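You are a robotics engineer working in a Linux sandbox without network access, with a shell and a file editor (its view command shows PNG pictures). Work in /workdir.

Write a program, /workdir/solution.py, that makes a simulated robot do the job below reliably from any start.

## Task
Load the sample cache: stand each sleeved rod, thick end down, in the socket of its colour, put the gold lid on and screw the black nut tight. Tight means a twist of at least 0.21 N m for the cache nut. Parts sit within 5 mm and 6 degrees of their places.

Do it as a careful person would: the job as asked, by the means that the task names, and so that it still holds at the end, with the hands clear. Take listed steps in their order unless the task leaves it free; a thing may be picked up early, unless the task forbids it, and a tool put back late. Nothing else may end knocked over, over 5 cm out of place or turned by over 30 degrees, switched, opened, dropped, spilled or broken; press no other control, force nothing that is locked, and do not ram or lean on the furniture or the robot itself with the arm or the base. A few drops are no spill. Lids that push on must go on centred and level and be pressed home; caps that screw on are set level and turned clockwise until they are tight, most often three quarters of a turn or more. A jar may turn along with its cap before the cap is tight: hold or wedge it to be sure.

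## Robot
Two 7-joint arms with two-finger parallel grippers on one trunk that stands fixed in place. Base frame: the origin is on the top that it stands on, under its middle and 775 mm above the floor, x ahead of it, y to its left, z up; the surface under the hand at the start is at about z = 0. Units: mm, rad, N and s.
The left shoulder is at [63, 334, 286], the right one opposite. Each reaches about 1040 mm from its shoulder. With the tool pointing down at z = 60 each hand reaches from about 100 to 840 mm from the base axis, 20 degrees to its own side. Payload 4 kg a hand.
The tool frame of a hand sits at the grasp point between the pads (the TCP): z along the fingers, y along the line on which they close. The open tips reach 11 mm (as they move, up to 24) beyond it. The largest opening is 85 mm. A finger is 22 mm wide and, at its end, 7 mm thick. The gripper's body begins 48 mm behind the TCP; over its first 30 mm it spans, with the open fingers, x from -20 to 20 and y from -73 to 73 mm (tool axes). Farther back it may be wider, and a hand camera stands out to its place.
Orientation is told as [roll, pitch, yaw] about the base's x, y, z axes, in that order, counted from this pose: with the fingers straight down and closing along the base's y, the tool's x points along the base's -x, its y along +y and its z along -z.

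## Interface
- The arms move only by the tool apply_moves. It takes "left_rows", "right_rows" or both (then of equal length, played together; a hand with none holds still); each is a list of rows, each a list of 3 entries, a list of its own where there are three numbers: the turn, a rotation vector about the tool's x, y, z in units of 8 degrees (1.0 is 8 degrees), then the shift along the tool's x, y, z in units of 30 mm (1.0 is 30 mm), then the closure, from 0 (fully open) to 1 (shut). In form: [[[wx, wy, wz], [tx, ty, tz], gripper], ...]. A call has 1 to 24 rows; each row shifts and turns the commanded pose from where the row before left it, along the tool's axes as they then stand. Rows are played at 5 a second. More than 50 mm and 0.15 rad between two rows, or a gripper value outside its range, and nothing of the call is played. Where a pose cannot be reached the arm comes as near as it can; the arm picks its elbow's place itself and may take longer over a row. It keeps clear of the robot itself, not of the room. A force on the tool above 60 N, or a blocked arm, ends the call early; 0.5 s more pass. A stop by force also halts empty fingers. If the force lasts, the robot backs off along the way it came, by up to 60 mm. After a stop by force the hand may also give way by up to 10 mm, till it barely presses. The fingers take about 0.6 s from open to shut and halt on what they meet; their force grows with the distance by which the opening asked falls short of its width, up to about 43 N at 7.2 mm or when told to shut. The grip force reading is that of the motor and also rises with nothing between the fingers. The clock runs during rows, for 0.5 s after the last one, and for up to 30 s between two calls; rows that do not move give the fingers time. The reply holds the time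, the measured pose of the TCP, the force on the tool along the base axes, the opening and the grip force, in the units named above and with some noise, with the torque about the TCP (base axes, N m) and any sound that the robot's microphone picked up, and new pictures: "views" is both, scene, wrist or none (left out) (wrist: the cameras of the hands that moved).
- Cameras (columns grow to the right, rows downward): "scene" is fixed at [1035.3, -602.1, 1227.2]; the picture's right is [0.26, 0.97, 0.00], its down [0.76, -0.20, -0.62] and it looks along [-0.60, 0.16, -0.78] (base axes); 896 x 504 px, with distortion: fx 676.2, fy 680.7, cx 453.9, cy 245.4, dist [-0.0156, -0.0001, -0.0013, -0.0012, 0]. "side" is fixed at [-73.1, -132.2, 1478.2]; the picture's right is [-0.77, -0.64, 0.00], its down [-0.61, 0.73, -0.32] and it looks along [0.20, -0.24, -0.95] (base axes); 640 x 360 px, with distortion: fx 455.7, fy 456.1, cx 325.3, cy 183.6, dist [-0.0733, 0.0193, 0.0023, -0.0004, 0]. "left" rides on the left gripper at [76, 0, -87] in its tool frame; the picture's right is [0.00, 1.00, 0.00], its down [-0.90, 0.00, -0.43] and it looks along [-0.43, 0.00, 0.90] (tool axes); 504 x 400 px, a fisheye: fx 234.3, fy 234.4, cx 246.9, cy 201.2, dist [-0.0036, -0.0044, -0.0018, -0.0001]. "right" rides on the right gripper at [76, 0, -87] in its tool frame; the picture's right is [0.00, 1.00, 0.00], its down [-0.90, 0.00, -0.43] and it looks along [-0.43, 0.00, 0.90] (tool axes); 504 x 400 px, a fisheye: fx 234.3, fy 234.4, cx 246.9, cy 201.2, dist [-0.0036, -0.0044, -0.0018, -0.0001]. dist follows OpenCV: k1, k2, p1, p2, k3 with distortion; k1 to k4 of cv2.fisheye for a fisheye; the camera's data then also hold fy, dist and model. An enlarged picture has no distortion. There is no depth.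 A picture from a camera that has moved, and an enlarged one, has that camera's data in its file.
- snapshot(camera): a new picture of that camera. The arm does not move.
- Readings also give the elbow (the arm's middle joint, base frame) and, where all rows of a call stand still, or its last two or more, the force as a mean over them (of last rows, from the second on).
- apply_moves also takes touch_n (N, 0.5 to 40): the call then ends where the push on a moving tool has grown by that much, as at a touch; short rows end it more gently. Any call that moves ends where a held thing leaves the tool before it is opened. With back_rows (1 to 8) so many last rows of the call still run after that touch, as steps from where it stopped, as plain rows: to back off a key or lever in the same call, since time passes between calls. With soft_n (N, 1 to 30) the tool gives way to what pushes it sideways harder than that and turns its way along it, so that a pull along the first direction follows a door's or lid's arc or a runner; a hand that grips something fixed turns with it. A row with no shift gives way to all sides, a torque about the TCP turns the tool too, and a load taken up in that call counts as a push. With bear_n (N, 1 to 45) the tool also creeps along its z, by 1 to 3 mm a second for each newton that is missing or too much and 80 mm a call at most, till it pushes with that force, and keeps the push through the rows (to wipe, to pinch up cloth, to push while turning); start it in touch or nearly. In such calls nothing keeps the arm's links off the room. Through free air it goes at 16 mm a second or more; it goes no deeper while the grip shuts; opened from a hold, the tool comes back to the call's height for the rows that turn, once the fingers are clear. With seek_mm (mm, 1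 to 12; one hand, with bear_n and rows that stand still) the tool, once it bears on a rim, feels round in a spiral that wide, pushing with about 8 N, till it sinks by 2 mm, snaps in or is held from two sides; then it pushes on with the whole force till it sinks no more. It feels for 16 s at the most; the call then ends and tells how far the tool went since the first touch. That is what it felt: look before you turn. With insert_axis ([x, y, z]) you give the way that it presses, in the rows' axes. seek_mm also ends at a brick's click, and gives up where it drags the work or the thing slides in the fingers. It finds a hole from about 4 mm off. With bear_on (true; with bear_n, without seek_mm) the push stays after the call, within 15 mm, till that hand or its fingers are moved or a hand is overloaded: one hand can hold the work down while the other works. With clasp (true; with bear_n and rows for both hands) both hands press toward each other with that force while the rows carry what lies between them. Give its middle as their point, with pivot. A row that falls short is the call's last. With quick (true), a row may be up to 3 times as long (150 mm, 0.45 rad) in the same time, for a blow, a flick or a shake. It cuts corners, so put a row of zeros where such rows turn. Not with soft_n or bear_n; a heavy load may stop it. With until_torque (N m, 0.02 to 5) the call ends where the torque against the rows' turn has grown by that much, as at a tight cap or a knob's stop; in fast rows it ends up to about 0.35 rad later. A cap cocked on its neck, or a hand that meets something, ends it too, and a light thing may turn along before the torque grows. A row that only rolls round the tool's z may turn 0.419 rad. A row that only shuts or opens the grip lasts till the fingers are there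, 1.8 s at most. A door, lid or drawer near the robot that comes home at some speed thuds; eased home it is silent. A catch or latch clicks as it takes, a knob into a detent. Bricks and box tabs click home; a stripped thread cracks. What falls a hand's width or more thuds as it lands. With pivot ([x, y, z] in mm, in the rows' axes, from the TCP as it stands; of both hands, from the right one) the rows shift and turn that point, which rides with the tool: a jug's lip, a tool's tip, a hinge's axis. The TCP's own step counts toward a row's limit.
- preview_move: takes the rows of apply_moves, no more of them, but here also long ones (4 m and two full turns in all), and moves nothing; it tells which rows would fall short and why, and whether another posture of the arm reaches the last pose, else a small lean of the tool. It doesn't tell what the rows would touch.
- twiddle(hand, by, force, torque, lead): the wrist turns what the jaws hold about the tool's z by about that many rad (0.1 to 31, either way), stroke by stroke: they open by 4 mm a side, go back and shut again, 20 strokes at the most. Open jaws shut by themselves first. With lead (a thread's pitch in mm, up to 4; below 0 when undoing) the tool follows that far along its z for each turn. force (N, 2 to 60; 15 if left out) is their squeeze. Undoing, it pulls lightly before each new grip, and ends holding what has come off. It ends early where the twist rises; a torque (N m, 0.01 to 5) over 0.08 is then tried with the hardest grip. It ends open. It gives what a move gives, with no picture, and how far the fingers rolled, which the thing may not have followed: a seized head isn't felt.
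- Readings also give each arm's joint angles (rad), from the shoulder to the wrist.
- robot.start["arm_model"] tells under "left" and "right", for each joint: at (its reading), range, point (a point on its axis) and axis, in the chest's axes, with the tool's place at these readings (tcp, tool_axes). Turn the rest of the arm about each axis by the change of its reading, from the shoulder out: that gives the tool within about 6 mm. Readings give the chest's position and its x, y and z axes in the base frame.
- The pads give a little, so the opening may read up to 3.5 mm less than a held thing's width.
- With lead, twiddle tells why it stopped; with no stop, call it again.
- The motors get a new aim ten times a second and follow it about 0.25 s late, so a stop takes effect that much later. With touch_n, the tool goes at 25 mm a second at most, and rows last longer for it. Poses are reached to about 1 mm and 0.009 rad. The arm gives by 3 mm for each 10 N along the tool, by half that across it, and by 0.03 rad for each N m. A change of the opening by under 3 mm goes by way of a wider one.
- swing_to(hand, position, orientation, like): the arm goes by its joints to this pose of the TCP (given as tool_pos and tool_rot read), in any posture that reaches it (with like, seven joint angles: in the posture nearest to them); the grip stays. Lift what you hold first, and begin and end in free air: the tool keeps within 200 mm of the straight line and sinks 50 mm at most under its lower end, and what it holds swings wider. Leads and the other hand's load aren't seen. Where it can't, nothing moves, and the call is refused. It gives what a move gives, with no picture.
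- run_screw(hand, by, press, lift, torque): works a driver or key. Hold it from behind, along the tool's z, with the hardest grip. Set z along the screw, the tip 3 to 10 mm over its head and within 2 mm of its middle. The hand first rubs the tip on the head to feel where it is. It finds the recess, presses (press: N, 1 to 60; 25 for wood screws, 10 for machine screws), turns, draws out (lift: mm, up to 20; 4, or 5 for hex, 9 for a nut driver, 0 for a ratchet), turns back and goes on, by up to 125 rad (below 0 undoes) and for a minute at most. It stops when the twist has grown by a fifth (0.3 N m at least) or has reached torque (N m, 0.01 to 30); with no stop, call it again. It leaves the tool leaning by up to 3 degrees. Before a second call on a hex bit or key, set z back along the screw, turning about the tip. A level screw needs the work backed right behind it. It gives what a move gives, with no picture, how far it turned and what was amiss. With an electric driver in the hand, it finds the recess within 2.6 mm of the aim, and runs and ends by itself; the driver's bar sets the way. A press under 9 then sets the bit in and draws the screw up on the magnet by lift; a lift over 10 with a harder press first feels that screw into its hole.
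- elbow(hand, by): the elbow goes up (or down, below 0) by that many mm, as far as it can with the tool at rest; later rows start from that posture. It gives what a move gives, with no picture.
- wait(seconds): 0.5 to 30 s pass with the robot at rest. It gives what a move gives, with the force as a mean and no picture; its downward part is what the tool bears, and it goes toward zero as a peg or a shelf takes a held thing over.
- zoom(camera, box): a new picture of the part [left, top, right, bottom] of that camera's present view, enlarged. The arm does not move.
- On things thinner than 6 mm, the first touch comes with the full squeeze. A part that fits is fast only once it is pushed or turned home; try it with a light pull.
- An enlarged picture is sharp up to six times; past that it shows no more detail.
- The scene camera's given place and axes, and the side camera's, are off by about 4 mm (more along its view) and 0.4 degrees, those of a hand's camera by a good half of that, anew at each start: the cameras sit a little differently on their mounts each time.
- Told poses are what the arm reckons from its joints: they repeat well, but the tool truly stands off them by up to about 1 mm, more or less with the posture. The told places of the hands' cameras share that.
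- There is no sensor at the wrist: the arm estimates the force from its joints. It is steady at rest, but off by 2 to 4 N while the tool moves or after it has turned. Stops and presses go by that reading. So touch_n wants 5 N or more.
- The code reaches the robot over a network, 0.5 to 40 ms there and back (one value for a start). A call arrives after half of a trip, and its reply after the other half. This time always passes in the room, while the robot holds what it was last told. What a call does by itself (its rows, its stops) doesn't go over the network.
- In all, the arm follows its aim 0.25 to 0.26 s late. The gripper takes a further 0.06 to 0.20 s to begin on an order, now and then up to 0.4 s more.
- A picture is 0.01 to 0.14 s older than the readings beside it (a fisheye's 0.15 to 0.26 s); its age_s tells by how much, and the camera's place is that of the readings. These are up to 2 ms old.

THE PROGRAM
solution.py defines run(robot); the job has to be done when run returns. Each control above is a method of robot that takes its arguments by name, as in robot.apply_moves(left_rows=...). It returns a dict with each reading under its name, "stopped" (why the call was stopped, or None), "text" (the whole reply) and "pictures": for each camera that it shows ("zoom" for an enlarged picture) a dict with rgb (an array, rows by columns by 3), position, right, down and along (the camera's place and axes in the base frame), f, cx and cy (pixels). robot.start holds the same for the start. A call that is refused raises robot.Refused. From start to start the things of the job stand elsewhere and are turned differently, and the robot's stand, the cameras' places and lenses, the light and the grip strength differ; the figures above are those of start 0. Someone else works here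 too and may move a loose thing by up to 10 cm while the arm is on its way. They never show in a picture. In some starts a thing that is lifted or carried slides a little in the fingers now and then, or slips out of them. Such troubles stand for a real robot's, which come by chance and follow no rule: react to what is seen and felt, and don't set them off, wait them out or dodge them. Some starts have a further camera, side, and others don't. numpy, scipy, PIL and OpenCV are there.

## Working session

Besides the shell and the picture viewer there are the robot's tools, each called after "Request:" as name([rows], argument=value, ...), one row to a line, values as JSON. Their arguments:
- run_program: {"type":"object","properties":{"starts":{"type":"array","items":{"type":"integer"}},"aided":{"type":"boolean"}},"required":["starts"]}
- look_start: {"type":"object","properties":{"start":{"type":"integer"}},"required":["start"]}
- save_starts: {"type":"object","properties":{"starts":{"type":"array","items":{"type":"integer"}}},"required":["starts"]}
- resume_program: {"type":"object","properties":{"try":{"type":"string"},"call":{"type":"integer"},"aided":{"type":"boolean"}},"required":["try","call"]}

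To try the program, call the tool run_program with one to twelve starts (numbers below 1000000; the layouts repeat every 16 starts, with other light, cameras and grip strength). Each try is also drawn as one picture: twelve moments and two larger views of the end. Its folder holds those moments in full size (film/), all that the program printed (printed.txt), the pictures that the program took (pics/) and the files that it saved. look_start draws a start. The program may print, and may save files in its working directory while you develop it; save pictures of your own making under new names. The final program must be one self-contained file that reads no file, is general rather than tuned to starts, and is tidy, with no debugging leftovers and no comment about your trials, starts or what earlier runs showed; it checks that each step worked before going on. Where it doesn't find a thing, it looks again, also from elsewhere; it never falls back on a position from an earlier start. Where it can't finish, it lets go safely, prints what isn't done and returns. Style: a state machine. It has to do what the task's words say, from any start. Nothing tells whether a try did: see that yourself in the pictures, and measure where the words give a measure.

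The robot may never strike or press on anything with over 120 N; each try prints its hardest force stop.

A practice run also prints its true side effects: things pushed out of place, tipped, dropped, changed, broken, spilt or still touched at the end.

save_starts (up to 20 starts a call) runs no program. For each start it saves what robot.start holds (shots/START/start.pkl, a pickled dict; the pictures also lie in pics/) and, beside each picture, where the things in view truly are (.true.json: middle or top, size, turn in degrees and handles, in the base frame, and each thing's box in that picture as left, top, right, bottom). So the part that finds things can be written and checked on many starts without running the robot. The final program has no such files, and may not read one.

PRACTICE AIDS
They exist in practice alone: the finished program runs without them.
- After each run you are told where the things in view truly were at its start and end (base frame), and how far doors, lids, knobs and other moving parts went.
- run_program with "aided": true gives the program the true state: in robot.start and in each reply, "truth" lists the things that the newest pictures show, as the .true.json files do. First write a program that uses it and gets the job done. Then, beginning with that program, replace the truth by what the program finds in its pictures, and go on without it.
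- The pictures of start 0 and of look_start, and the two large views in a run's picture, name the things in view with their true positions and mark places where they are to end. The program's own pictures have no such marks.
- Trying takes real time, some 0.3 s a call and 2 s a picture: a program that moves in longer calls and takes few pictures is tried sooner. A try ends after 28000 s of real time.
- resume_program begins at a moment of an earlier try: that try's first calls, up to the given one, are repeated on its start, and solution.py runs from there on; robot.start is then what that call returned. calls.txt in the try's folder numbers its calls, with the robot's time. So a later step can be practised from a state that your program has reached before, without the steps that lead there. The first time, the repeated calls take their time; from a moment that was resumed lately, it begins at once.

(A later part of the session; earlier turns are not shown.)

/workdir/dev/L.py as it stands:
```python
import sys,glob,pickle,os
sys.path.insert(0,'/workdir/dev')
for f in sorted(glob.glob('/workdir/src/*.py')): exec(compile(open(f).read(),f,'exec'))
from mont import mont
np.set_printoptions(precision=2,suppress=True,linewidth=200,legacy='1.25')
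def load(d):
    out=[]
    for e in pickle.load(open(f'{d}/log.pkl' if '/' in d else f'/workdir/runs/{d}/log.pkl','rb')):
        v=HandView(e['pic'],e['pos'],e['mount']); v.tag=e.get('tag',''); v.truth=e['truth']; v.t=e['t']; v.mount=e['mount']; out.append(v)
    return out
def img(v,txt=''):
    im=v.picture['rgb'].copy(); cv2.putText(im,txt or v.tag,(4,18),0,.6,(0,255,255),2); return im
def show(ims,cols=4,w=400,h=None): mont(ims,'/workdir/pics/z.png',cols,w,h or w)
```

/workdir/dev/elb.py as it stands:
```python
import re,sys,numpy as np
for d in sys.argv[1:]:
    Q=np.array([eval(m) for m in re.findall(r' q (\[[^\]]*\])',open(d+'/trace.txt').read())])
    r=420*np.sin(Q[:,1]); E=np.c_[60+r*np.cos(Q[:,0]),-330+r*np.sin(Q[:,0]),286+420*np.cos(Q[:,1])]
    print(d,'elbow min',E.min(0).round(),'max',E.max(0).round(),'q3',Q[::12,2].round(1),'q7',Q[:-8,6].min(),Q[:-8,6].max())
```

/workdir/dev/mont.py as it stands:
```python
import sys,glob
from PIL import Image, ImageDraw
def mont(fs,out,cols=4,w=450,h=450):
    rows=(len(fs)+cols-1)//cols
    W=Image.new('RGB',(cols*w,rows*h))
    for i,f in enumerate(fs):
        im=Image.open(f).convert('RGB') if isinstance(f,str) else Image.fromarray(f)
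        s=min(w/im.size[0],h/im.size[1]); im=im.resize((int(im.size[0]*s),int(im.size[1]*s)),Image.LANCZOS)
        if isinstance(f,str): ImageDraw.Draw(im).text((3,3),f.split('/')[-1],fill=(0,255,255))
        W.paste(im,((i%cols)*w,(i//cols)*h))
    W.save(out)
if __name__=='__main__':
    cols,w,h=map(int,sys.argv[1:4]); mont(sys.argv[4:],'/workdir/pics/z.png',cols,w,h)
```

Request:
run_program(starts=[20,21,22,23,24,25,26,27,28,29,30,31], aided=true)

```text
start 20: the program ran to its end; ended at 456 s after 202 calls; force stops 0; side effects: none; picture: runs/012_start20/film.png
truly, at the start (base frame, mm): sleeved rod middle [420.0, -236.0, 80.0], turned 177.0 degrees; sleeved rod middle [437.0, -293.0, 80.0], turned -133.0 degrees; sleeved rod middle [403.0, -178.0, 80.0], turned 127.0 degrees; sleeved rod middle [363.0, -253.0, 80.0], turned -23.0 degrees; sleeved rod middle [455.0, -351.0, 80.0], turned -83.0 degrees; sleeved rod middle [397.0, -368.0, 80.0], turned 77.0 degrees; cache lid middle [39.0, -815.0, 14.0], turned 3.0 degrees; cache nut middle [153.0, -840.0, 9.0], turned -144.0 degrees; weighing cup middle [480.0, -560.0, 40.0], turned -90.0 degrees; soil cup middle [620.0, -550.0, 48.0], turned -90.0 degrees; rod rack middle [400.0, -273.0, 21.0], turned -73.0 degrees; soil tamper middle [240.0, -220.0, 68.0], turned -90.0 degrees; bench scale middle [510.0, -730.0, 9.0], turned -90.0 degrees; bench scale tare button middle [424.0, -785.0, 19.0], slid to -0.0 (shut 0.0, open 2.0); jar lid middle [750.0, -280.0, 89.0], turned -102.0 degrees
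truly, at the end (base frame, mm): sleeved rod middle [85.0, -685.0, 90.0], turned 72.0 degrees; sleeved rod middle [120.0, -665.0, 90.0], turned -166.0 degrees; sleeved rod middle [120.0, -625.0, 90.0], turned -48.0 degrees; sleeved rod middle [85.0, -605.0, 90.0], turned -128.0 degrees; sleeved rod middle [50.0, -625.0, 90.0], turned -111.0 degrees; sleeved rod middle [50.0, -665.0, 90.0], turned -67.0 degrees; cache lid middle [85.0, -645.0, 169.0], turned 26.0 degrees; cache nut middle [85.0, -645.0, 190.0], turned 173.0 degrees; sample cache middle [85.0, -645.0, 98.0], turned -90.0 degrees; tote lid middle [901.0, 192.0, 123.0], turned -84.0 degrees; tote lid middle [902.0, 197.0, 110.0], turned -84.0 degrees
truly, parts that move: bench scale tare button slides from 0 (shut) to 2 (open) mm: -0 at the start, -0 to -0 on the way, -0 at the end
The cache is loaded and shut.

start 21: the program ran to its end; ended at 479 s after 210 calls; force stops 0; side effects: none; picture: runs/012_start21/film.png
truly, at the start (base frame, mm): sleeved rod middle [478.0, -210.0, 80.0], turned 156.0 degrees; sleeved rod middle [474.0, -270.0, 80.0], turned -154.0 degrees; sleeved rod middle [482.0, -151.0, 80.0], turned 106.0 degrees; sleeved rod middle [418.0, -206.0, 80.0], turned -44.0 degrees; sleeved rod middle [470.0, -330.0, 80.0], turned -104.0 degrees; sleeved rod middle [410.0, -326.0, 80.0], turned 56.0 degrees; cache lid middle [33.0, -724.0, 14.0], turned -89.0 degrees; cache nut middle [148.0, -682.0, 9.0], turned -89.0 degrees; weighing cup middle [480.0, -460.0, 40.0], turned -90.0 degrees; bench scale tare button middle [424.0, -685.0, 19.0], slid to -0.0 (shut 0.0, open 2.0); bench scale middle [510.0, -630.0, 9.0], turned -90.0 degrees; jar lid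 middle [750.0, -180.0, 89.0], turned -102.0 degrees; soil cup middle [620.0, -450.0, 48.0], turned -90.0 degrees; rod rack middle [446.0, -238.0, 21.0], turned -94.0 degrees; soil scoop middle [610.0, -250.0, 21.0], turned -90.0 degrees; sample jar middle [750.0, -180.0, 47.0], turned -102.0 degrees
truly, at the end (base frame, mm): sleeved rod middle [85.0, -585.0, 90.0], turned 50.0 degrees; sleeved rod middle [119.0, -565.0, 90.0], turned 168.0 degrees; sleeved rod middle [120.0, -525.0, 90.0], turned -67.0 degrees; sleeved rod middle [85.0, -505.0, 90.0], turned -153.0 degrees; sleeved rod middle [51.0, -525.0, 90.0], turned -134.0 degrees; sleeved rod middle [50.0, -565.0, 90.0], turned -95.0 degrees; cache lid middle [85.0, -545.0, 169.0], turned -61.0 degrees; cache nut middle [85.0, -545.0, 190.0], turned -134.0 degrees; tote lid middle [901.0, 291.0, 123.0], turned -84.0 degrees; sample cache middle [85.0, -545.0, 98.0], turned -90.0 degrees; tote lid middle [902.0, 297.0, 110.0], turned -84.0 degrees; stock tote middle [902.0, 297.0, 52.0], turned -84.0 degrees
truly, parts that move: bench scale tare button slides from 0 (shut) to 2 (open) mm: -0 at the start, -0 to -0 on the way, -0 at the end
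The cache is loaded and shut.

start 22: the program ran to its end; ended at 457 s after 196 calls; force stops 0; side effects: none; picture: runs/012_start22/film.png
truly, at the start (base frame, mm): sleeved rod middle [465.0, -319.0, 80.0], turned -177.0 degrees; sleeved rod middle [488.0, -374.0, 80.0], turned -127.0 degrees; sleeved rod middle [441.0, -264.0, 80.0], turned 133.0 degrees; sleeved rod middle [409.0, -342.0, 80.0], turned -17.0 degrees; sleeved rod middle [511.0, -429.0, 80.0], turned -77.0 degrees; sleeved rod middle [456.0, -453.0, 80.0], turned 83.0 degrees; cache lid middle [-11.0, -822.0, 14.0], turned 154.0 degrees; cache nut middle [102.0, -805.0, 9.0], turned 170.0 degrees; weighing cup middle [480.0, -560.0, 40.0], turned -90.0 degrees; rod rack middle [449.0, -358.0, 21.0], turned -67.0 degrees; soil cup middle [620.0, -550.0, 48.0], turned -90.0 degrees; soil scoop middle [610.0, -350.0, 21.0], turned -90.0 degrees; jar lid middle [750.0, -470.0, 89.0], turned -86.0 degrees; soil tamper middle [240.0, -220.0, 68.0], turned -90.0 degrees; bench scale middle [510.0, -730.0, 9.0], turned -90.0 degrees; jar lid middle [758.0, -565.0, 89.0], turned -78.0 degrees
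truly, at the end (base frame, mm): sleeved rod middle [85.0, -685.0, 90.0], turned 92.0 degrees; sleeved rod middle [119.0, -665.0, 90.0], turned -151.0 degrees; sleeved rod middle [119.0, -625.0, 90.0], turned -27.0 degrees; sleeved rod middle [85.0, -605.0, 90.0], turned -105.0 degrees; sleeved rod middle [50.0, -625.0, 90.0], turned -95.0 degrees; sleeved rod middle [50.0, -665.0, 90.0], turned -50.0 degrees; cache lid middle [85.0, -646.0, 169.0], turned -174.0 degrees; cache nut middle [85.0, -645.0, 190.0], turned 141.0 degrees; sample cache middle [85.0, -645.0, 98.0], turned -90.0 degrees; tote lid middle [901.0, 191.0, 123.0], turned -84.0 degrees; tote lid middle [902.0, 197.0, 110.0], turned -84.0 degrees
truly, parts that move: bench scale tare button slides from 0 (shut) to 2 (open) mm: -0 at the start, -0 to -0 on the way, -0 at the end
The cache is loaded and shut.

start 23: the program ran to its end; ended at 418 s after 213 calls; force stops 0; side effects: none; picture: runs/012_start23/film.png
truly, at the start (base frame, mm): sleeved rod middle [462.0, -260.0, 80.0], turned 172.0 degrees; sleeved rod middle [475.0, -319.0, 80.0], turned -138.0 degrees; sleeved rod middle [450.0, -201.0, 80.0], turned 122.0 degrees; sleeved rod middle [404.0, -272.0, 80.0], turned -28.0 degrees; sleeved rod middle [487.0, -378.0, 80.0], turned -88.0 degrees; sleeved rod middle [428.0, -390.0, 80.0], turned 72.0 degrees; cache lid middle [25.0, -807.0, 14.0], turned 47.0 degrees; cache nut middle [151.0, -791.0, 9.0], turned 112.0 degrees; weighing cup middle [480.0, -560.0, 40.0], turned -90.0 degrees; bench scale middle [510.0, -730.0, 9.0], turned -90.0 degrees; bench scale tare button middle [424.0, -785.0, 19.0], slid to -0.0 (shut 0.0, open 2.0); soil cup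 middle [620.0, -550.0, 48.0], turned -90.0 degrees; rod rack middle [439.0, -296.0, 21.0], turned -78.0 degrees; soil tamper middle [240.0, -220.0, 68.0], turned -90.0 degrees; jar lid middle [758.0, -565.0, 89.0], turned -78.0 degrees; jar lid middle [750.0, -280.0, 89.0], turned -102.0 degrees
truly, at the end (base frame, mm): sleeved rod middle [85.0, -685.0, 90.0], turned 72.0 degrees; sleeved rod middle [120.0, -665.0, 90.0], turned -170.0 degrees; sleeved rod middle [120.0, -625.0, 90.0], turned -46.0 degrees; sleeved rod middle [84.0, -605.0, 90.0], turned -128.0 degrees; sleeved rod middle [50.0, -625.0, 90.0], turned -112.0 degrees; sleeved rod middle [50.0, -665.0, 90.0], turned -69.0 degrees; cache lid middle [85.0, -645.0, 169.0], turned 72.0 degrees; cache nut middle [85.0, -645.0, 192.0], turned 51.0 degrees; sample cache middle [85.0, -645.0, 98.0], turned -90.0 degrees; tote lid middle [901.0, 191.0, 123.0], turned -84.0 degrees; tote lid middle [902.0, 197.0, 110.0], turned -84.0 degrees
truly, parts that move: bench scale tare button slides from 0 (shut) to 2 (open) mm: -0 at the start, -0 to -0 on the way, -0 at the end
TIGHTEN_NUT was interrupted: the arm fell short of its aim
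BACK_OFF was interrupted: the arm fell short of its aim
TIGHTEN_NUT was interrupted: the arm fell short of its aim
BACK_OFF was interrupted: the arm fell short of its aim
TIGHTEN_NUT was interrupted: the arm fell short of its aim
BACK_OFF was interrupted: the arm fell short of its aim
TIGHTEN_NUT was interrupted: the arm fell short of its aim
Giving up at BACK_OFF.
WITHDRAW was interrupted: the arm fell short of its aim
WITHDRAW was interrupted: the arm fell short of its aim
WITHDRAW was interrupted: the arm fell short of its aim
WITHDRAW was interrupted: the arm fell short of its aim
WITHDRAW was interrupted: the arm fell short of its aim
WITHDRAW was interrupted: the arm fell short of its aim
Giving up at WITHDRAW.
Not done: the nut is not tight.

start 24: the program ran to its end; ended at 530 s after 241 calls; force stops 0; side effects: none; picture: runs/012_start24/film.png
truly, at the start (base frame, mm): sleeved rod middle [492.0, -178.0, 80.0], turned 155.0 degrees; sleeved rod middle [487.0, -238.0, 80.0], turned -155.0 degrees; sleeved rod middle [497.0, -118.0, 80.0], turned 105.0 degrees; sleeved rod middle [432.0, -173.0, 80.0], turned -45.0 degrees; sleeved rod middle [482.0, -297.0, 80.0], turned -105.0 degrees; sleeved rod middle [422.0, -293.0, 80.0], turned 55.0 degrees; cache lid middle [33.0, -708.0, 14.0], turned -76.0 degrees; cache nut middle [140.0, -735.0, 9.0], turned -40.0 degrees; weighing cup middle [480.0, -460.0, 40.0], turned -90.0 degrees; soil cup middle [620.0, -450.0, 48.0], turned -90.0 degrees; bench scale middle [510.0, -630.0, 9.0], turned -90.0 degrees; bench scale tare button middle [424.0, -685.0, 19.0], slid to -0.0 (shut 0.0, open 2.0); rod rack middle [459.0, -205.0, 21.0], turned -95.0 degrees; soil tamper middle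 [240.0, -120.0, 68.0], turned -90.0 degrees; jar lid middle [758.0, -465.0, 89.0], turned -78.0 degrees; jar lid middle [750.0, -370.0, 89.0], turned -86.0 degrees
truly, at the end (base frame, mm): sleeved rod middle [84.0, -585.0, 90.0], turned 45.0 degrees; sleeved rod middle [120.0, -565.0, 90.0], turned 162.0 degrees; sleeved rod middle [119.0, -525.0, 90.0], turned -71.0 degrees; sleeved rod middle [84.0, -505.0, 90.0], turned -156.0 degrees; sleeved rod middle [50.0, -524.0, 90.0], turned -140.0 degrees; sleeved rod middle [50.0, -565.0, 90.0], turned -103.0 degrees; cache lid middle [85.0, -546.0, 168.0], turned -52.0 degrees; cache nut middle [85.0, -545.0, 190.0], turned -101.0 degrees; sample cache middle [85.0, -545.0, 98.0], turned -90.0 degrees; tote lid middle [901.0, 291.0, 123.0], turned -84.0 degrees; tote lid middle [902.0, 297.0, 110.0], turned -84.0 degrees
truly, parts that move: bench scale tare button slides from 0 (shut) to 2 (open) mm: -0 at the start, -0 to -0 on the way, -0 at the end
The cache is loaded and shut.

start 25: the program ran to its end; ended at 454 s after 196 calls; force stops 0; side effects: none; picture: runs/012_start25/film.png
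truly, at the start (base frame, mm): sleeved rod middle [457.0, -249.0, 80.0], turned 167.0 degrees; sleeved rod middle [464.0, -308.0, 80.0], turned -143.0 degrees; sleeved rod middle [450.0, -189.0, 80.0], turned 117.0 degrees; sleeved rod middle [398.0, -256.0, 80.0], turned -33.0 degrees; sleeved rod middle [471.0, -368.0, 80.0], turned -93.0 degrees; sleeved rod middle [411.0, -375.0, 80.0], turned 67.0 degrees; cache lid middle [-13.0, -829.0, 14.0], turned 78.0 degrees; cache nut middle [115.0, -786.0, 9.0], turned 37.0 degrees; weighing cup middle [480.0, -560.0, 40.0], turned -90.0 degrees; rod rack middle [431.0, -282.0, 21.0], turned -83.0 degrees; soil cup middle [620.0, -550.0, 48.0], turned -90.0 degrees; soil scoop middle [610.0, -350.0, 21.0], turned -90.0 degrees; soil tamper middle [240.0, -220.0, 68.0], turned -90.0 degrees; jar lid middle [750.0, -470.0, 89.0], turned -86.0 degrees; bench scale middle [510.0, -730.0, 9.0], turned -90.0 degrees; jar lid middle [758.0, -565.0, 89.0], turned -78.0 degrees
truly, at the end (base frame, mm): sleeved rod middle [85.0, -686.0, 90.0], turned 64.0 degrees; sleeved rod middle [119.0, -665.0, 90.0], turned -177.0 degrees; sleeved rod middle [120.0, -625.0, 90.0], turned -53.0 degrees; sleeved rod middle [85.0, -605.0, 90.0], turned -136.0 degrees; sleeved rod middle [51.0, -625.0, 90.0], turned -118.0 degrees; sleeved rod middle [50.0, -665.0, 90.0], turned -71.0 degrees; cache lid middle [85.0, -645.0, 169.0], turned 117.0 degrees; cache nut middle [85.0, -645.0, 190.0], turned 1.0 degrees; sample cache middle [85.0, -645.0, 98.0], turned -90.0 degrees; tote lid middle [901.0, 191.0, 123.0], turned -84.0 degrees; tote lid middle [902.0, 197.0, 110.0], turned -84.0 degrees
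truly, parts that move: bench scale tare button slides from 0 (shut) to 2 (open) mm: -0 at the start, -0 to -0 on the way, -0 at the end
The cache is loaded and shut.

start 26: the program ran to its end; ended at 297 s after 218 calls; force stops 0; side effects: none; picture: runs/012_start26/film.png
truly, at the start (base frame, mm): sleeved rod middle [484.0, -250.0, 80.0], turned 172.0 degrees; sleeved rod middle [496.0, -308.0, 80.0], turned -138.0 degrees; sleeved rod middle [472.0, -191.0, 80.0], turned 122.0 degrees; sleeved rod middle [425.0, -262.0, 80.0], turned -28.0 degrees; sleeved rod middle [508.0, -367.0, 80.0], turned -88.0 degrees; sleeved rod middle [449.0, -379.0, 80.0], turned 72.0 degrees; cache lid middle [29.0, -809.0, 14.0], turned 175.0 degrees; cache nut middle [151.0, -803.0, 9.0], turned 59.0 degrees; weighing cup middle [480.0, -560.0, 40.0], turned -90.0 degrees; soil cup middle [620.0, -550.0, 48.0], turned -90.0 degrees; bench scale middle [510.0, -730.0, 9.0], turned -90.0 degrees; bench scale tare button middle [424.0, -785.0, 19.0], slid to -0.0 (shut 0.0, open 2.0); jar lid middle [758.0, -565.0, 89.0], turned -78.0 degrees; jar lid middle [750.0, -470.0, 89.0], turned -86.0 degrees; rod rack middle [461.0, -285.0, 21.0], turned -78.0 degrees; soil scoop middle [610.0, -350.0, 21.0], turned -90.0 degrees
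truly, at the end (base frame, mm): sleeved rod middle [85.0, -685.0, 90.0], turned 71.0 degrees; sleeved rod middle [120.0, -665.0, 90.0], turned -168.0 degrees; sleeved rod middle [120.0, -625.0, 90.0], turned -47.0 degrees; sleeved rod middle [85.0, -605.0, 90.0], turned -129.0 degrees; sleeved rod middle [51.0, -625.0, 90.0], turned -114.0 degrees; sleeved rod middle [50.0, -665.0, 90.0], turned -70.0 degrees; cache lid middle [85.0, -645.0, 169.0], turned -162.0 degrees; cache nut middle [85.0, -645.0, 198.0], turned 51.0 degrees; sample cache middle [85.0, -645.0, 98.0], turned -90.0 degrees; tote lid middle [901.0, 191.0, 123.0], turned -84.0 degrees; tote lid middle [902.0, 197.0, 110.0], turned -84.0 degrees
truly, parts that move: bench scale tare button slides from 0 (shut) to 2 (open) mm: -0 at the start, -0 to -0 on the way, -0 at the end
Giving up at TIGHTEN_NUT.
Not done: the nut is not tight.

start 27: the program ran to its end; ended at 478 s after 217 calls; force stops 0; side effects: none; picture: runs/012_start27/film.png
truly, at the start (base frame, mm): sleeved rod middle [470.0, -330.0, 80.0], turned 167.0 degrees; sleeved rod middle [478.0, -390.0, 80.0], turned -143.0 degrees; sleeved rod middle [463.0, -271.0, 80.0], turned 117.0 degrees; sleeved rod middle [411.0, -338.0, 80.0], turned -33.0 degrees; sleeved rod middle [485.0, -449.0, 80.0], turned -93.0 degrees; sleeved rod middle [426.0, -457.0, 80.0], turned 67.0 degrees; cache lid middle [-13.0, -847.0, 14.0], turned 9.0 degrees; cache nut middle [146.0, -817.0, 9.0], turned -50.0 degrees; weighing cup middle [480.0, -560.0, 40.0], turned -90.0 degrees; soil cup middle [620.0, -550.0, 48.0], turned -90.0 degrees; rod rack middle [444.0, -364.0, 21.0], turned -83.0 degrees; bench scale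 middle [510.0, -730.0, 9.0], turned -90.0 degrees; jar lid middle [750.0, -470.0, 89.0], turned -86.0 degrees; soil scoop middle [610.0, -350.0, 21.0], turned -90.0 degrees; jar lid middle [758.0, -565.0, 89.0], turned -78.0 degrees; bench scale tare button middle [424.0, -785.0, 19.0], slid to -0.0 (shut 0.0, open 2.0)
truly, at the end (base frame, mm): sleeved rod middle [84.0, -685.0, 90.0], turned 77.0 degrees; sleeved rod middle [119.0, -665.0, 90.0], turned -165.0 degrees; sleeved rod middle [119.0, -625.0, 90.0], turned -41.0 degrees; sleeved rod middle [85.0, -604.0, 90.0], turned -120.0 degrees; sleeved rod middle [50.0, -625.0, 90.0], turned -108.0 degrees; sleeved rod middle [50.0, -665.0, 90.0], turned -63.0 degrees; cache lid middle [84.0, -645.0, 169.0], turned 38.0 degrees; cache nut middle [85.0, -645.0, 190.0], turned -98.0 degrees; sample cache middle [85.0, -645.0, 98.0], turned -90.0 degrees; tote lid middle [901.0, 192.0, 123.0], turned -84.0 degrees; tote lid middle [902.0, 197.0, 110.0], turned -84.0 degrees
truly, parts that move: bench scale tare button slides from 0 (shut) to 2 (open) mm: -0 at the start, -0 to -0 on the way, -0 at the end
The cache is loaded and shut.

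start 28: the program ran to its end; ended at 477 s after 219 calls; force stops 0; side effects: none; picture: runs/012_start28/film.png
truly, at the start (base frame, mm): sleeved rod middle [495.0, -329.0, 80.0], turned 146.0 degrees; sleeved rod middle [481.0, -387.0, 80.0], turned -164.0 degrees; sleeved rod middle [510.0, -271.0, 80.0], turned 96.0 degrees; sleeved rod middle [437.0, -315.0, 80.0], turned -54.0 degrees; sleeved rod middle [467.0, -446.0, 80.0], turned -114.0 degrees; sleeved rod middle [408.0, -431.0, 80.0], turned 46.0 degrees; cache lid middle [1.0, -797.0, 14.0], turned -8.0 degrees; cache nut middle [148.0, -792.0, 9.0], turned -44.0 degrees; weighing cup middle [480.0, -560.0, 40.0], turned -90.0 degrees; rod rack middle [459.0, -351.0, 21.0], turned -104.0 degrees; soil cup middle [620.0, -550.0, 48.0], turned -90.0 degrees; bench scale middle [510.0, -730.0, 9.0], turned -90.0 degrees; bench scale tare button middle [424.0, -785.0, 19.0], slid to -0.0 (shut 0.0, open 2.0); sample cache middle [85.0, -645.0, 98.0], turned -90.0 degrees; soil tamper middle [240.0, -220.0, 68.0], turned -90.0 degrees; soil scoop middle [610.0, -350.0, 21.0], turned -90.0 degrees
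truly, at the end (base frame, mm): sleeved rod middle [85.0, -685.0, 90.0], turned 56.0 degrees; sleeved rod middle [120.0, -665.0, 90.0], turned 174.0 degrees; sleeved rod middle [120.0, -625.0, 90.0], turned -61.0 degrees; sleeved rod middle [85.0, -605.0, 90.0], turned -146.0 degrees; sleeved rod middle [50.0, -625.0, 90.0], turned -128.0 degrees; sleeved rod middle [50.0, -665.0, 90.0], turned -87.0 degrees; cache lid middle [85.0, -645.0, 169.0], turned 26.0 degrees; cache nut middle [85.0, -645.0, 190.0], turned -96.0 degrees; sample cache middle [85.0, -645.0, 98.0], turned -90.0 degrees; tote lid middle [901.0, 191.0, 123.0], turned -84.0 degrees; tote lid middle [902.0, 197.0, 110.0], turned -84.0 degrees
truly, parts that move: bench scale tare button slides from 0 (shut) to 2 (open) mm: -0 at the start, -0 to -0 on the way, -0 at the end
The cache is loaded and shut.

start 29: the program ran to its end; ended at 488 s after 211 calls; force stops 0; side effects: none; picture: runs/012_start29/film.png
truly, at the start (base frame, mm): sleeved rod middle [448.0, -291.0, 80.0], turned -178.0 degrees; sleeved rod middle [471.0, -346.0, 80.0], turned -128.0 degrees; sleeved rod middle [426.0, -235.0, 80.0], turned 132.0 degrees; sleeved rod middle [392.0, -313.0, 80.0], turned -18.0 degrees; sleeved rod middle [493.0, -402.0, 80.0], turned -78.0 degrees; sleeved rod middle [437.0, -425.0, 80.0], turned 82.0 degrees; cache lid middle [19.0, -800.0, 14.0], turned -109.0 degrees; cache nut middle [159.0, -801.0, 9.0], turned 157.0 degrees; weighing cup middle [480.0, -560.0, 40.0], turned -90.0 degrees; soil cup middle [620.0, -550.0, 48.0], turned -90.0 degrees; bench scale middle [510.0, -730.0, 9.0], turned -90.0 degrees; jar lid middle [758.0, -565.0, 89.0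], turned -78.0 degrees; jar lid middle [750.0, -470.0, 89.0], turned -86.0 degrees; rod rack middle [432.0, -330.0, 21.0], turned -68.0 degrees; bench scale tare button middle [424.0, -785.0, 19.0], slid to -0.0 (shut 0.0, open 2.0); sample jar middle [758.0, -565.0, 47.0], turned -78.0 degrees
truly, at the end (base frame, mm): sleeved rod middle [84.0, -685.0, 90.0], turned 86.0 degrees; sleeved rod middle [119.0, -665.0, 90.0], turned -150.0 degrees; sleeved rod middle [119.0, -626.0, 90.0], turned -33.0 degrees; sleeved rod middle [85.0, -606.0, 90.0], turned -112.0 degrees; sleeved rod middle [50.0, -625.0, 90.0], turned -99.0 degrees; sleeved rod middle [50.0, -665.0, 90.0], turned -54.0 degrees; cache lid middle [85.0, -646.0, 169.0], turned -108.0 degrees; cache nut middle [85.0, -645.0, 190.0], turned 105.0 degrees; sample cache middle [85.0, -645.0, 98.0], turned -90.0 degrees; tote lid middle [901.0, 191.0, 123.0], turned -84.0 degrees; tote lid middle [902.0, 197.0, 110.0], turned -84.0 degrees; stock tote middle [902.0, 197.0, 52.0], turned -84.0 degrees
truly, parts that move: bench scale tare button slides from 0 (shut) to 2 (open) mm: -0 at the start, -0 to -0 on the way, -0 at the end
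The lid is not in the fingers.
The cache is loaded and shut.

start 30: the program ran to its end; ended at 345 s after 269 calls; force stops 0; side effects: none; picture: runs/012_start30/film.png
truly, at the start (base frame, mm): sleeved rod middle [501.0, -337.0, 80.0], turned 151.0 degrees; sleeved rod middle [491.0, -396.0, 80.0], turned -159.0 degrees; sleeved rod middle [510.0, -277.0, 80.0], turned 101.0 degrees; sleeved rod middle [441.0, -327.0, 80.0], turned -49.0 degrees; sleeved rod middle [482.0, -455.0, 80.0], turned -109.0 degrees; sleeved rod middle [422.0, -446.0, 80.0], turned 51.0 degrees; cache lid middle [11.0, -835.0, 14.0], turned -49.0 degrees; cache nut middle [158.0, -773.0, 9.0], turned 39.0 degrees; weighing cup middle [480.0, -560.0, 40.0], turned -90.0 degrees; soil tamper middle [240.0, -220.0, 68.0], turned -90.0 degrees; rod rack middle [466.0, -362.0, 21.0], turned -99.0 degrees; soil cup middle [620.0, -550.0, 48.0], turned -90.0 degrees; soil scoop middle [610.0, -350.0, 21.0], turned -90.0 degrees; bench scale middle [510.0, -730.0, 9.0], turned -90.0 degrees; jar lid middle [750.0, -470.0, 89.0], turned -86.0 degrees; jar lid middle [758.0, -565.0, 89.0], turned -78.0 degrees
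truly, at the end (base frame, mm): sleeved rod middle [85.0, -685.0, 90.0], turned 62.0 degrees; sleeved rod middle [120.0, -665.0, 90.0], turned 178.0 degrees; sleeved rod middle [120.0, -625.0, 90.0], turned -52.0 degrees; sleeved rod middle [85.0, -605.0, 90.0], turned -138.0 degrees; sleeved rod middle [51.0, -625.0, 90.0], turned -125.0 degrees; sleeved rod middle [50.0, -665.0, 90.0], turned -80.0 degrees; cache lid middle [11.0, -835.0, 14.0], turned -49.0 degrees; cache nut middle [158.0, -773.0, 9.0], turned 39.0 degrees; weighing cup middle [480.0, -560.0, 40.0], turned -90.0 degrees; rod rack middle [466.0, -362.0, 21.0], turned -99.0 degrees; soil cup middle [620.0, -550.0, 48.0], turned -90.0 degrees; soil scoop middle [610.0, -350.0, 21.0], turned -90.0 degrees; soil tamper middle [240.0, -220.0, 68.0], turned -90.0 degrees; jar lid middle [750.0, -470.0, 89.0], turned -86.0 degrees; jar lid middle [758.0, -375.0, 89.0], turned -94.0 degrees; jar lid middle [758.0, -565.0, 89.0], turned -78.0 degrees
truly, parts that move: bench scale tare button slides from 0 (shut) to 2 (open) mm: -0 at the start, -0 to -0 on the way, -0 at the end
SEAT_ROD was interrupted: the arm fell short of its aim
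Giving up at FIND_RODS.
Not done: the blue rod is not in its socket; the lid is not on; the nut is not on; the nut is not tight.

start 31: the program ran to its end; ended at 466 s after 207 calls; force stops 0; side effects: none; picture: runs/012_start31/film.png
truly, at the start (base frame, mm): sleeved rod middle [438.0, -222.0, 80.0], turned 178.0 degrees; sleeved rod middle [457.0, -279.0, 80.0], turned -132.0 degrees; sleeved rod middle [419.0, -165.0, 80.0], turned 128.0 degrees; sleeved rod middle [381.0, -241.0, 80.0], turned -22.0 degrees; sleeved rod middle [476.0, -336.0, 80.0], turned -82.0 degrees; sleeved rod middle [419.0, -355.0, 80.0], turned 78.0 degrees; cache lid middle [3.0, -835.0, 14.0], turned 159.0 degrees; cache nut middle [144.0, -783.0, 9.0], turned 55.0 degrees; weighing cup middle [480.0, -560.0, 40.0], turned -90.0 degrees; soil cup middle [620.0, -550.0, 48.0], turned -90.0 degrees; rod rack middle [419.0, -260.0, 21.0], turned -72.0 degrees; bench scale middle [510.0, -730.0, 9.0], turned -90.0 degrees; soil scoop middle [610.0, -350.0, 21.0], turned -90.0 degrees; bench scale tare button middle [424.0, -785.0, 19.0], slid to -0.0 (shut 0.0, open 2.0); jar lid middle [750.0, -470.0, 89.0], turned -86.0 degrees; soil tamper middle [240.0, -220.0, 68.0], turned -90.0 degrees
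truly, at the end (base frame, mm): sleeved rod middle [85.0, -685.0, 90.0], turned 72.0 degrees; sleeved rod middle [120.0, -665.0, 90.0], turned -168.0 degrees; sleeved rod middle [120.0, -625.0, 90.0], turned -48.0 degrees; sleeved rod middle [85.0, -605.0, 90.0], turned -127.0 degrees; sleeved rod middle [51.0, -625.0, 90.0], turned -111.0 degrees; sleeved rod middle [50.0, -665.0, 90.0], turned -68.0 degrees; cache lid middle [86.0, -645.0, 169.0], turned -173.0 degrees; cache nut middle [85.0, -645.0, 190.0], turned 9.0 degrees; sample cache middle [85.0, -645.0, 98.0], turned -90.0 degrees; tote lid middle [901.0, 191.0, 123.0], turned -84.0 degrees; tote lid middle [902.0, 197.0, 110.0], turned -84.0 degrees
truly, parts that move: bench scale tare button slides from 0 (shut) to 2 (open) mm: -0 at the start, -0 to -0 on the way, -0 at the end
The cache is loaded and shut.
```

```bash
cd /workdir; echo ---23; grep -A3 twiddle runs/012_start23/trace.txt | cut -c1-420 | head -8; echo ---26;  grep -B1 -A2 twiddle runs/012_start26/trace.txt | cut -c1-420 | head -9; sed -n '/START_NUT/,$p' runs/012_start26/notes.txt | head -16 | cut -c1-200; echo ---30; grep -B9 -A12 BACK_OFF runs/012_start30/notes.txt | cut -c1-150; grep -n 'reach\|short\|block' runs/012_start30/trace.txt | cut -c1-400
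```

```text
---23
184 twiddle {'hand': 'right', 'by': 25.0, 'force': 15, 'torque': 0.33, 'lead': 1.25} 321.6 [85.2, -645.4, 210.4] [0.009, 0.002, -2.543] F [2.4, -3.9, 1.6] T [0.09, 0.48, -0.39] w 47.6 0.1 q [-0.443, 0.894, 1.932, 2.08, -0.827, 1.508, -3.056] fingers rolled: 16.755 / strokes: 6
185 twiddle {'hand': 'right', 'by': np.float64(15.332904475662094), 'force': 15, 'torque': 0.33, 'lead': 1.25} 393.6 [85.2, -645.6, 208.1] [-0.002, -0.007, -2.171] F [3.1, -5.7, 0.7] T [0.34, 0.61, -0.41] w 47.6 0.2 q [-0.394, 0.782, 1.84, 2.082, -0.764, 1.379, -2.803] fingers rolled: 15.324 / strokes: 6
186 apply_moves {'right_rows': 1} 394.3 [85.2, -645.6, 208.1] [-0.002, -0.007, -2.171] F [3.2, -5.9, 0.8] T [0.38, 0.63, -0.39] w 51.6 0.0 q [-0.394, 0.782, 1.84, 2.082, -0.764, 1.379, -2.803] 
187 apply_moves {'right_rows': 22} 396.2 [83.8, -643.2, 239.6] [0.005, -0.004, -2.92] F [2.3, -5.5, 2.0] T [0.39, 0.5, -0.49] w 51.6 0.1 q [-0.686, 1.267, 2.334, 2.019, -0.899, 2.053, -3.063] right hand out of reach, approached as far as the arm can: row 7 (row 7: joint 6, 7 at its end (1 is at the shoulder); short by 2.0 mm and 0.07 rad)
189 apply_moves {'right_rows': 11} 397.0 [81.7, -642.5, 249.3] [0.007, 0.0, -2.911] F [2.8, -5.9, 0.4] T [0.41, 0.7, -0.45] w 51.6 0.1 q [-0.688, 1.243, 2.34, 2.0, -0.883, 2.054, -3.056] right hand out of reach, approached as far as the arm can: row 1 (row 1: joint 6, 7 at its end (1 is at the shoulder); short by 11.0 mm and 0.0 rad)
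---26
[180 259s] START_NUT 
[182 262s]     find_rings (0.98, [  84.76 -644.62    0.  ])
[182 262s]     find_stud [  84.82 -644.73  195.  ]
[183 262s]     fit_hold (0.81, [ 0.53  0.12  7.54 -0.    0.02])
[188 269s]     lower True [  85.1 -644.9  214.6] foot [  84.94 -645.01  190.06]
[189 269s]     fit_hold (0.81, [ 0.12  0.06  7.97 -0.    0.01])
[193 273s]     fit_upright (0.78, [  84.99 -644.72  189.82])
[193 273s]     height_on_stud 189.82
[193 273s] TIGHTEN_NUT 
[195 275s]     find_rings (0.69, [  84.82 -643.93    0.  ])
[195 275s]     find_stud None
[195 275s] FIND_CACHE 
[197 277s]     find_rings (0.73, [  85.82 -645.73  155.  ])
[197 277s] TIGHTEN_NUT 
[199 279s]     find_rings (0.64, [  85.02 -643.73    0.  ])
[199 279s]     find_stud None
---30
[44 52s]     lower False [ 422.2 -445.4  146.2]
[45 53s] SEAT_ROD blue
[48 59s]     find_rings (0.99, [  85.57 -645.2     0.  ])
[48 59s]     find_stud [  85.69 -645.12  195.  ]
[49 59s]     fit_hold (0.78, [-0.14 -0.04 -5.9  -0.    0.  ])
[51 64s]     lower True [  51.1 -666.   192.1] foot [  51.22 -665.93   54.  ]
[52 64s]     fit_hold (0.73, [-0.14 -0.1  -3.39 -0.01 -0.  ])
[53 83s]    > apply_moves SEEK [51.3, -665.4, 157.8] [0.09, -0.21, -0.01] 15.8 the right tool went since the first touch: [-0.4, 0.1, -1.0]
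[54 83s]     fit_hold (0.63, [ 0.25 -0.06 -4.35 -0.   -0.  ])
[56 87s] BACK_OFF 
[58 91s] PICK_ROD 
[60 96s]     fit_upright (0.92, [ 481.61 -454.7     8.  ])
[60 96s]     inspect_rod ([ 481.61 -454.7     8.  ], [2.66 1.81 4.23 6.73 0.21 2.52])
[62 99s]     lower False [ 482.6 -455.1  145.6]
[63 100s] SEAT_ROD white
[65 105s]     find_rings (0.99, [  85.69 -645.52    0.  ])
[65 105s]     find_stud [  85.56 -645.46  195.  ]
[66 105s]     fit_hold (0.75, [-1.05  0.02 -6.74 -0.01  0.  ])
[71 114s]     lower True [  50.7 -626.1  155.3] foot [  50.49 -625.5    18.04]
[72 114s]     fit_hold (0.40, [  3.39  -0.42 -11.37  -0.07   0.01])
[75 118s]     fit_upright (0.69, [  50.72 -625.45   18.  ])
[75 118s] PICK_ROD 
```

```bash
cd /workdir && echo ---29; sed -n '/PICK_LID/,/SEAT_LID/p' runs/012_start29/notes.txt | cut -c1-150; for s in 20 21 22 23 24 25 26 27 28 29 31; do echo $s $(grep -oE '\] [A-Z_]{5,}' runs/012_start$s/notes.txt | cut -c3- | grep -v '_ROD$' | tr '\n' ' ' | sed 's/PARK_OTHER_ARM FIND_CACHE MEASURE_CACHE//; s/PICK_NUT START_NUT TIGHTEN_NUT WITHDRAW//' | cut -c1-150) rods $(grep -c '_ROD ' runs/012_start$s/notes.txt) seek $(grep -c SEEK runs/012_start$s/notes.txt) elbow $(grep -c elbow runs/012_start$s/trace.txt); done; python3 dev/elb.py runs/012_start2[14]
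```

```text
---29
[145 209s] PICK_LID 
[149 214s]     find_rings (0.89, [  20.45 -800.78    0.  ])
[151 216s]     fit_upright (0.84, [  19.89 -800.48    0.  ])
[153 219s]     lower False [  20.4 -800.3   36.6]
[155 222s] PICK_LID 
[159 226s]     find_rings (0.92, [  76.05 -825.18    0.  ])
[161 229s]     fit_upright (0.79, [  75.59 -825.24    0.  ])
[163 232s]     lower False [  75.7 -825.    36.2]
[164 233s] SEAT_LID 
20 FIND_RODS CHECK_RODS PICK_LID SEAT_LID rods 12 seek 0 elbow 0
21 FIND_RODS CHECK_RODS PICK_LID SEAT_LID rods 12 seek 0 elbow 2
22 FIND_RODS CHECK_RODS PICK_LID SEAT_LID rods 12 seek 0 elbow 2
23 FIND_RODS CHECK_RODS PICK_LID SEAT_LID PICK_NUT START_NUT TIGHTEN_NUT TIGHTEN_NUT BACK_OFF BACK_OFF TIGHTEN_NUT BACK_OFF BACK_OFF TIGHTEN_NUT BACK_OF rods 12 seek 0 elbow 3
24 FIND_RODS CHECK_RODS PICK_LID SEAT_LID PICK_NUT PICK_NUT START_NUT TIGHTEN_NUT FIND_CACHE TIGHTEN_NUT FIND_CACHE TIGHTEN_NUT TIGHTEN_NUT TIGHTEN_NUT rods 12 seek 0 elbow 4
25 FIND_RODS CHECK_RODS PICK_LID SEAT_LID rods 12 seek 0 elbow 1
26 FIND_RODS CHECK_RODS PICK_LID SEAT_LID PICK_NUT START_NUT TIGHTEN_NUT FIND_CACHE TIGHTEN_NUT FIND_CACHE TIGHTEN_NUT FIND_CACHE TIGHTEN_NUT FIND_CACHE rods 12 seek 0 elbow 0
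27 FIND_RODS CHECK_RODS PICK_LID SEAT_LID PICK_NUT START_NUT TIGHTEN_NUT FIND_CACHE TIGHTEN_NUT FIND_CACHE TIGHTEN_NUT TIGHTEN_NUT WITHDRAW rods 12 seek 0 elbow 0
28 FIND_RODS CHECK_RODS PICK_LID SEAT_LID PICK_NUT START_NUT TIGHTEN_NUT FIND_CACHE TIGHTEN_NUT TIGHTEN_NUT WITHDRAW rods 12 seek 0 elbow 0
29 FIND_RODS CHECK_RODS PICK_LID PICK_LID SEAT_LID rods 12 seek 1 elbow 0
31 FIND_RODS CHECK_RODS PICK_LID SEAT_LID rods 12 seek 0 elbow 0
runs/012_start21 elbow min [-125. -580.  621.] max [ 276. -189.  706.] q3 [ 0.4 -0.3 -0.2 -0.2  0.6  0.3  0.5  0.8  0.6  0.4  0.4  0.4] q7 -2.702 1.712
runs/012_start24 elbow min [-195. -587.  583.] max [ 288. -178.  706.] q3 [ 1.1 -0.2 -0.1 -0.1 -0.5 -0.5 -0.4 -0.3  0.   0.1  0.1  0.1  0.7  0.7] q7 -2.852 1.634
```

```bash
cd /workdir && sed -n '/PICK_NUT/,/START_NUT/p' runs/012_start24/notes.txt | cut -c1-150; grep -B5 -A3 SEEK runs/012_start29/notes.txt | cut -c1-150;  for s in 20 21 22 23 24 25 26 27 28 29 31; do echo $s $(grep -B1 height_on runs/012_start$s/notes.txt | grep upright | sed -E 's/.*\(([0-9.]+), .* ([0-9.]+) *\]\)/\1:\2/') '|' $(grep -oE 'rolled: [0-9.]+' runs/012_start$s/notes.txt | cut -c9-) '|' $(grep -E 'wrench|screw' runs/012_start$s/notes.txt | awk '{print $NF}') $(grep -oE 'in row [0-9]+ \(right hand\): the torque' runs/012_start$s/notes.txt | cut -c8-9); done; cat > dev/t9.py <<'E'
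from L import *
ims=[]
for s in (23,24,27):
    ims+=[img(v,f'{s} {v.tag}') for v in load(f'012_start{s}') if 'height_on' in v.tag][:4]
show(ims,4,400)
E
python3 dev/t9.py
```

```text
[167 244s] PICK_NUT 
[171 249s]     find_rings (0.97, [ 139.65 -735.38    0.  ])
[173 251s]     fit_upright (0.13, [ 132.55 -742.05    0.  ])
[173 251s] PICK_NUT 
[177 256s]     find_rings (0.98, [ 195.65 -740.38    0.  ])
[179 259s]     fit_upright (0.86, [ 195.75 -740.23    0.  ])
[184 265s]     lower False [ 195.5 -739.6   26.9]
[185 267s] START_NUT 
[185 261s]     find_rings (0.97, [  85.45 -645.44    0.  ])
[185 261s]     find_stud [  85.4 -645.4  195. ]
[186 261s]     fit_hold (0.82, [ 0.29 -0.11  7.76 -0.   -0.  ])
[188 264s]     lower True [  85.1 -645.8  219.3] foot [  85.11 -645.93  194.55]
[189 264s]     fit_hold (0.85, [ 0.22 -0.12  7.88 -0.    0.  ])
[190 282s]    > apply_moves SEEK [85.0, -645.3, 214.7] [-0.41, 0.24, 0.01] 31.4 the right tool went since the first touch: [-0.3, -0.3, -0.2]
[191 282s]     fit_hold (0.84, [ 0.4  -0.11  7.62 -0.    0.01])
[195 287s]     fit_upright (0.81, [  85.05 -645.43  189.53])
[195 287s]     height_on_stud 189.53
20 0.71:154.89 0.80:188.58 0.81:188.63 0.80:181.09 | 16.755 12.566 8.762 | True True True 3 4
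21 0.66:153.85 0.82:189.91 0.76:188.67 0.75:181.06 | 15.184 12.566 10.105 | True True True 3 4
22 0.70:154.71 0.82:190.19 0.78:188.15 0.75:180.43 | 15.359 13.963 8.517 | True True False 3
23 0.66:154.07 0.78:189.87 0.66:186.88 0.71:183.05 | 16.755 15.324 | False
24 0.67:153.07 0.76:189.99 0.63:187.51 0.62:180.32 0.77:182.74 0.78:182.25 0.80:182.55 0.77:181.6 | 15.359 12.392 7.487 2.827 0.017 | False True False True True True 3 3
25 0.72:155.71 0.79:189.73 0.73:188.3 0.71:180.29 | 16.755 12.566 8.308 | True True True 2 4
26 0.71:154.67 0.78:189.82 | |
27 0.69:154.98 0.75:189.66 0.66:187.95 0.70:180.64 0.80:182.61 0.79:181.98 | 16.755 12.566 8.098 0.82 | False True True False 4
28 0.70:154.42 0.79:189.75 0.68:187.97 0.76:181. 0.82:181.98 0.82:182.06 | 16.755 12.566 8.221 0.192 | False True True True 3 7
29 0.68:155.59 0.81:189.53 0.80:188.72 0.77:180.78 | 16.755 12.566 8.744 | True True True 8 6
31 0.69:154.12 0.80:189.31 0.79:188.6 0.81:180.97 | 16.755 12.566 8.744 | True True False 3
```

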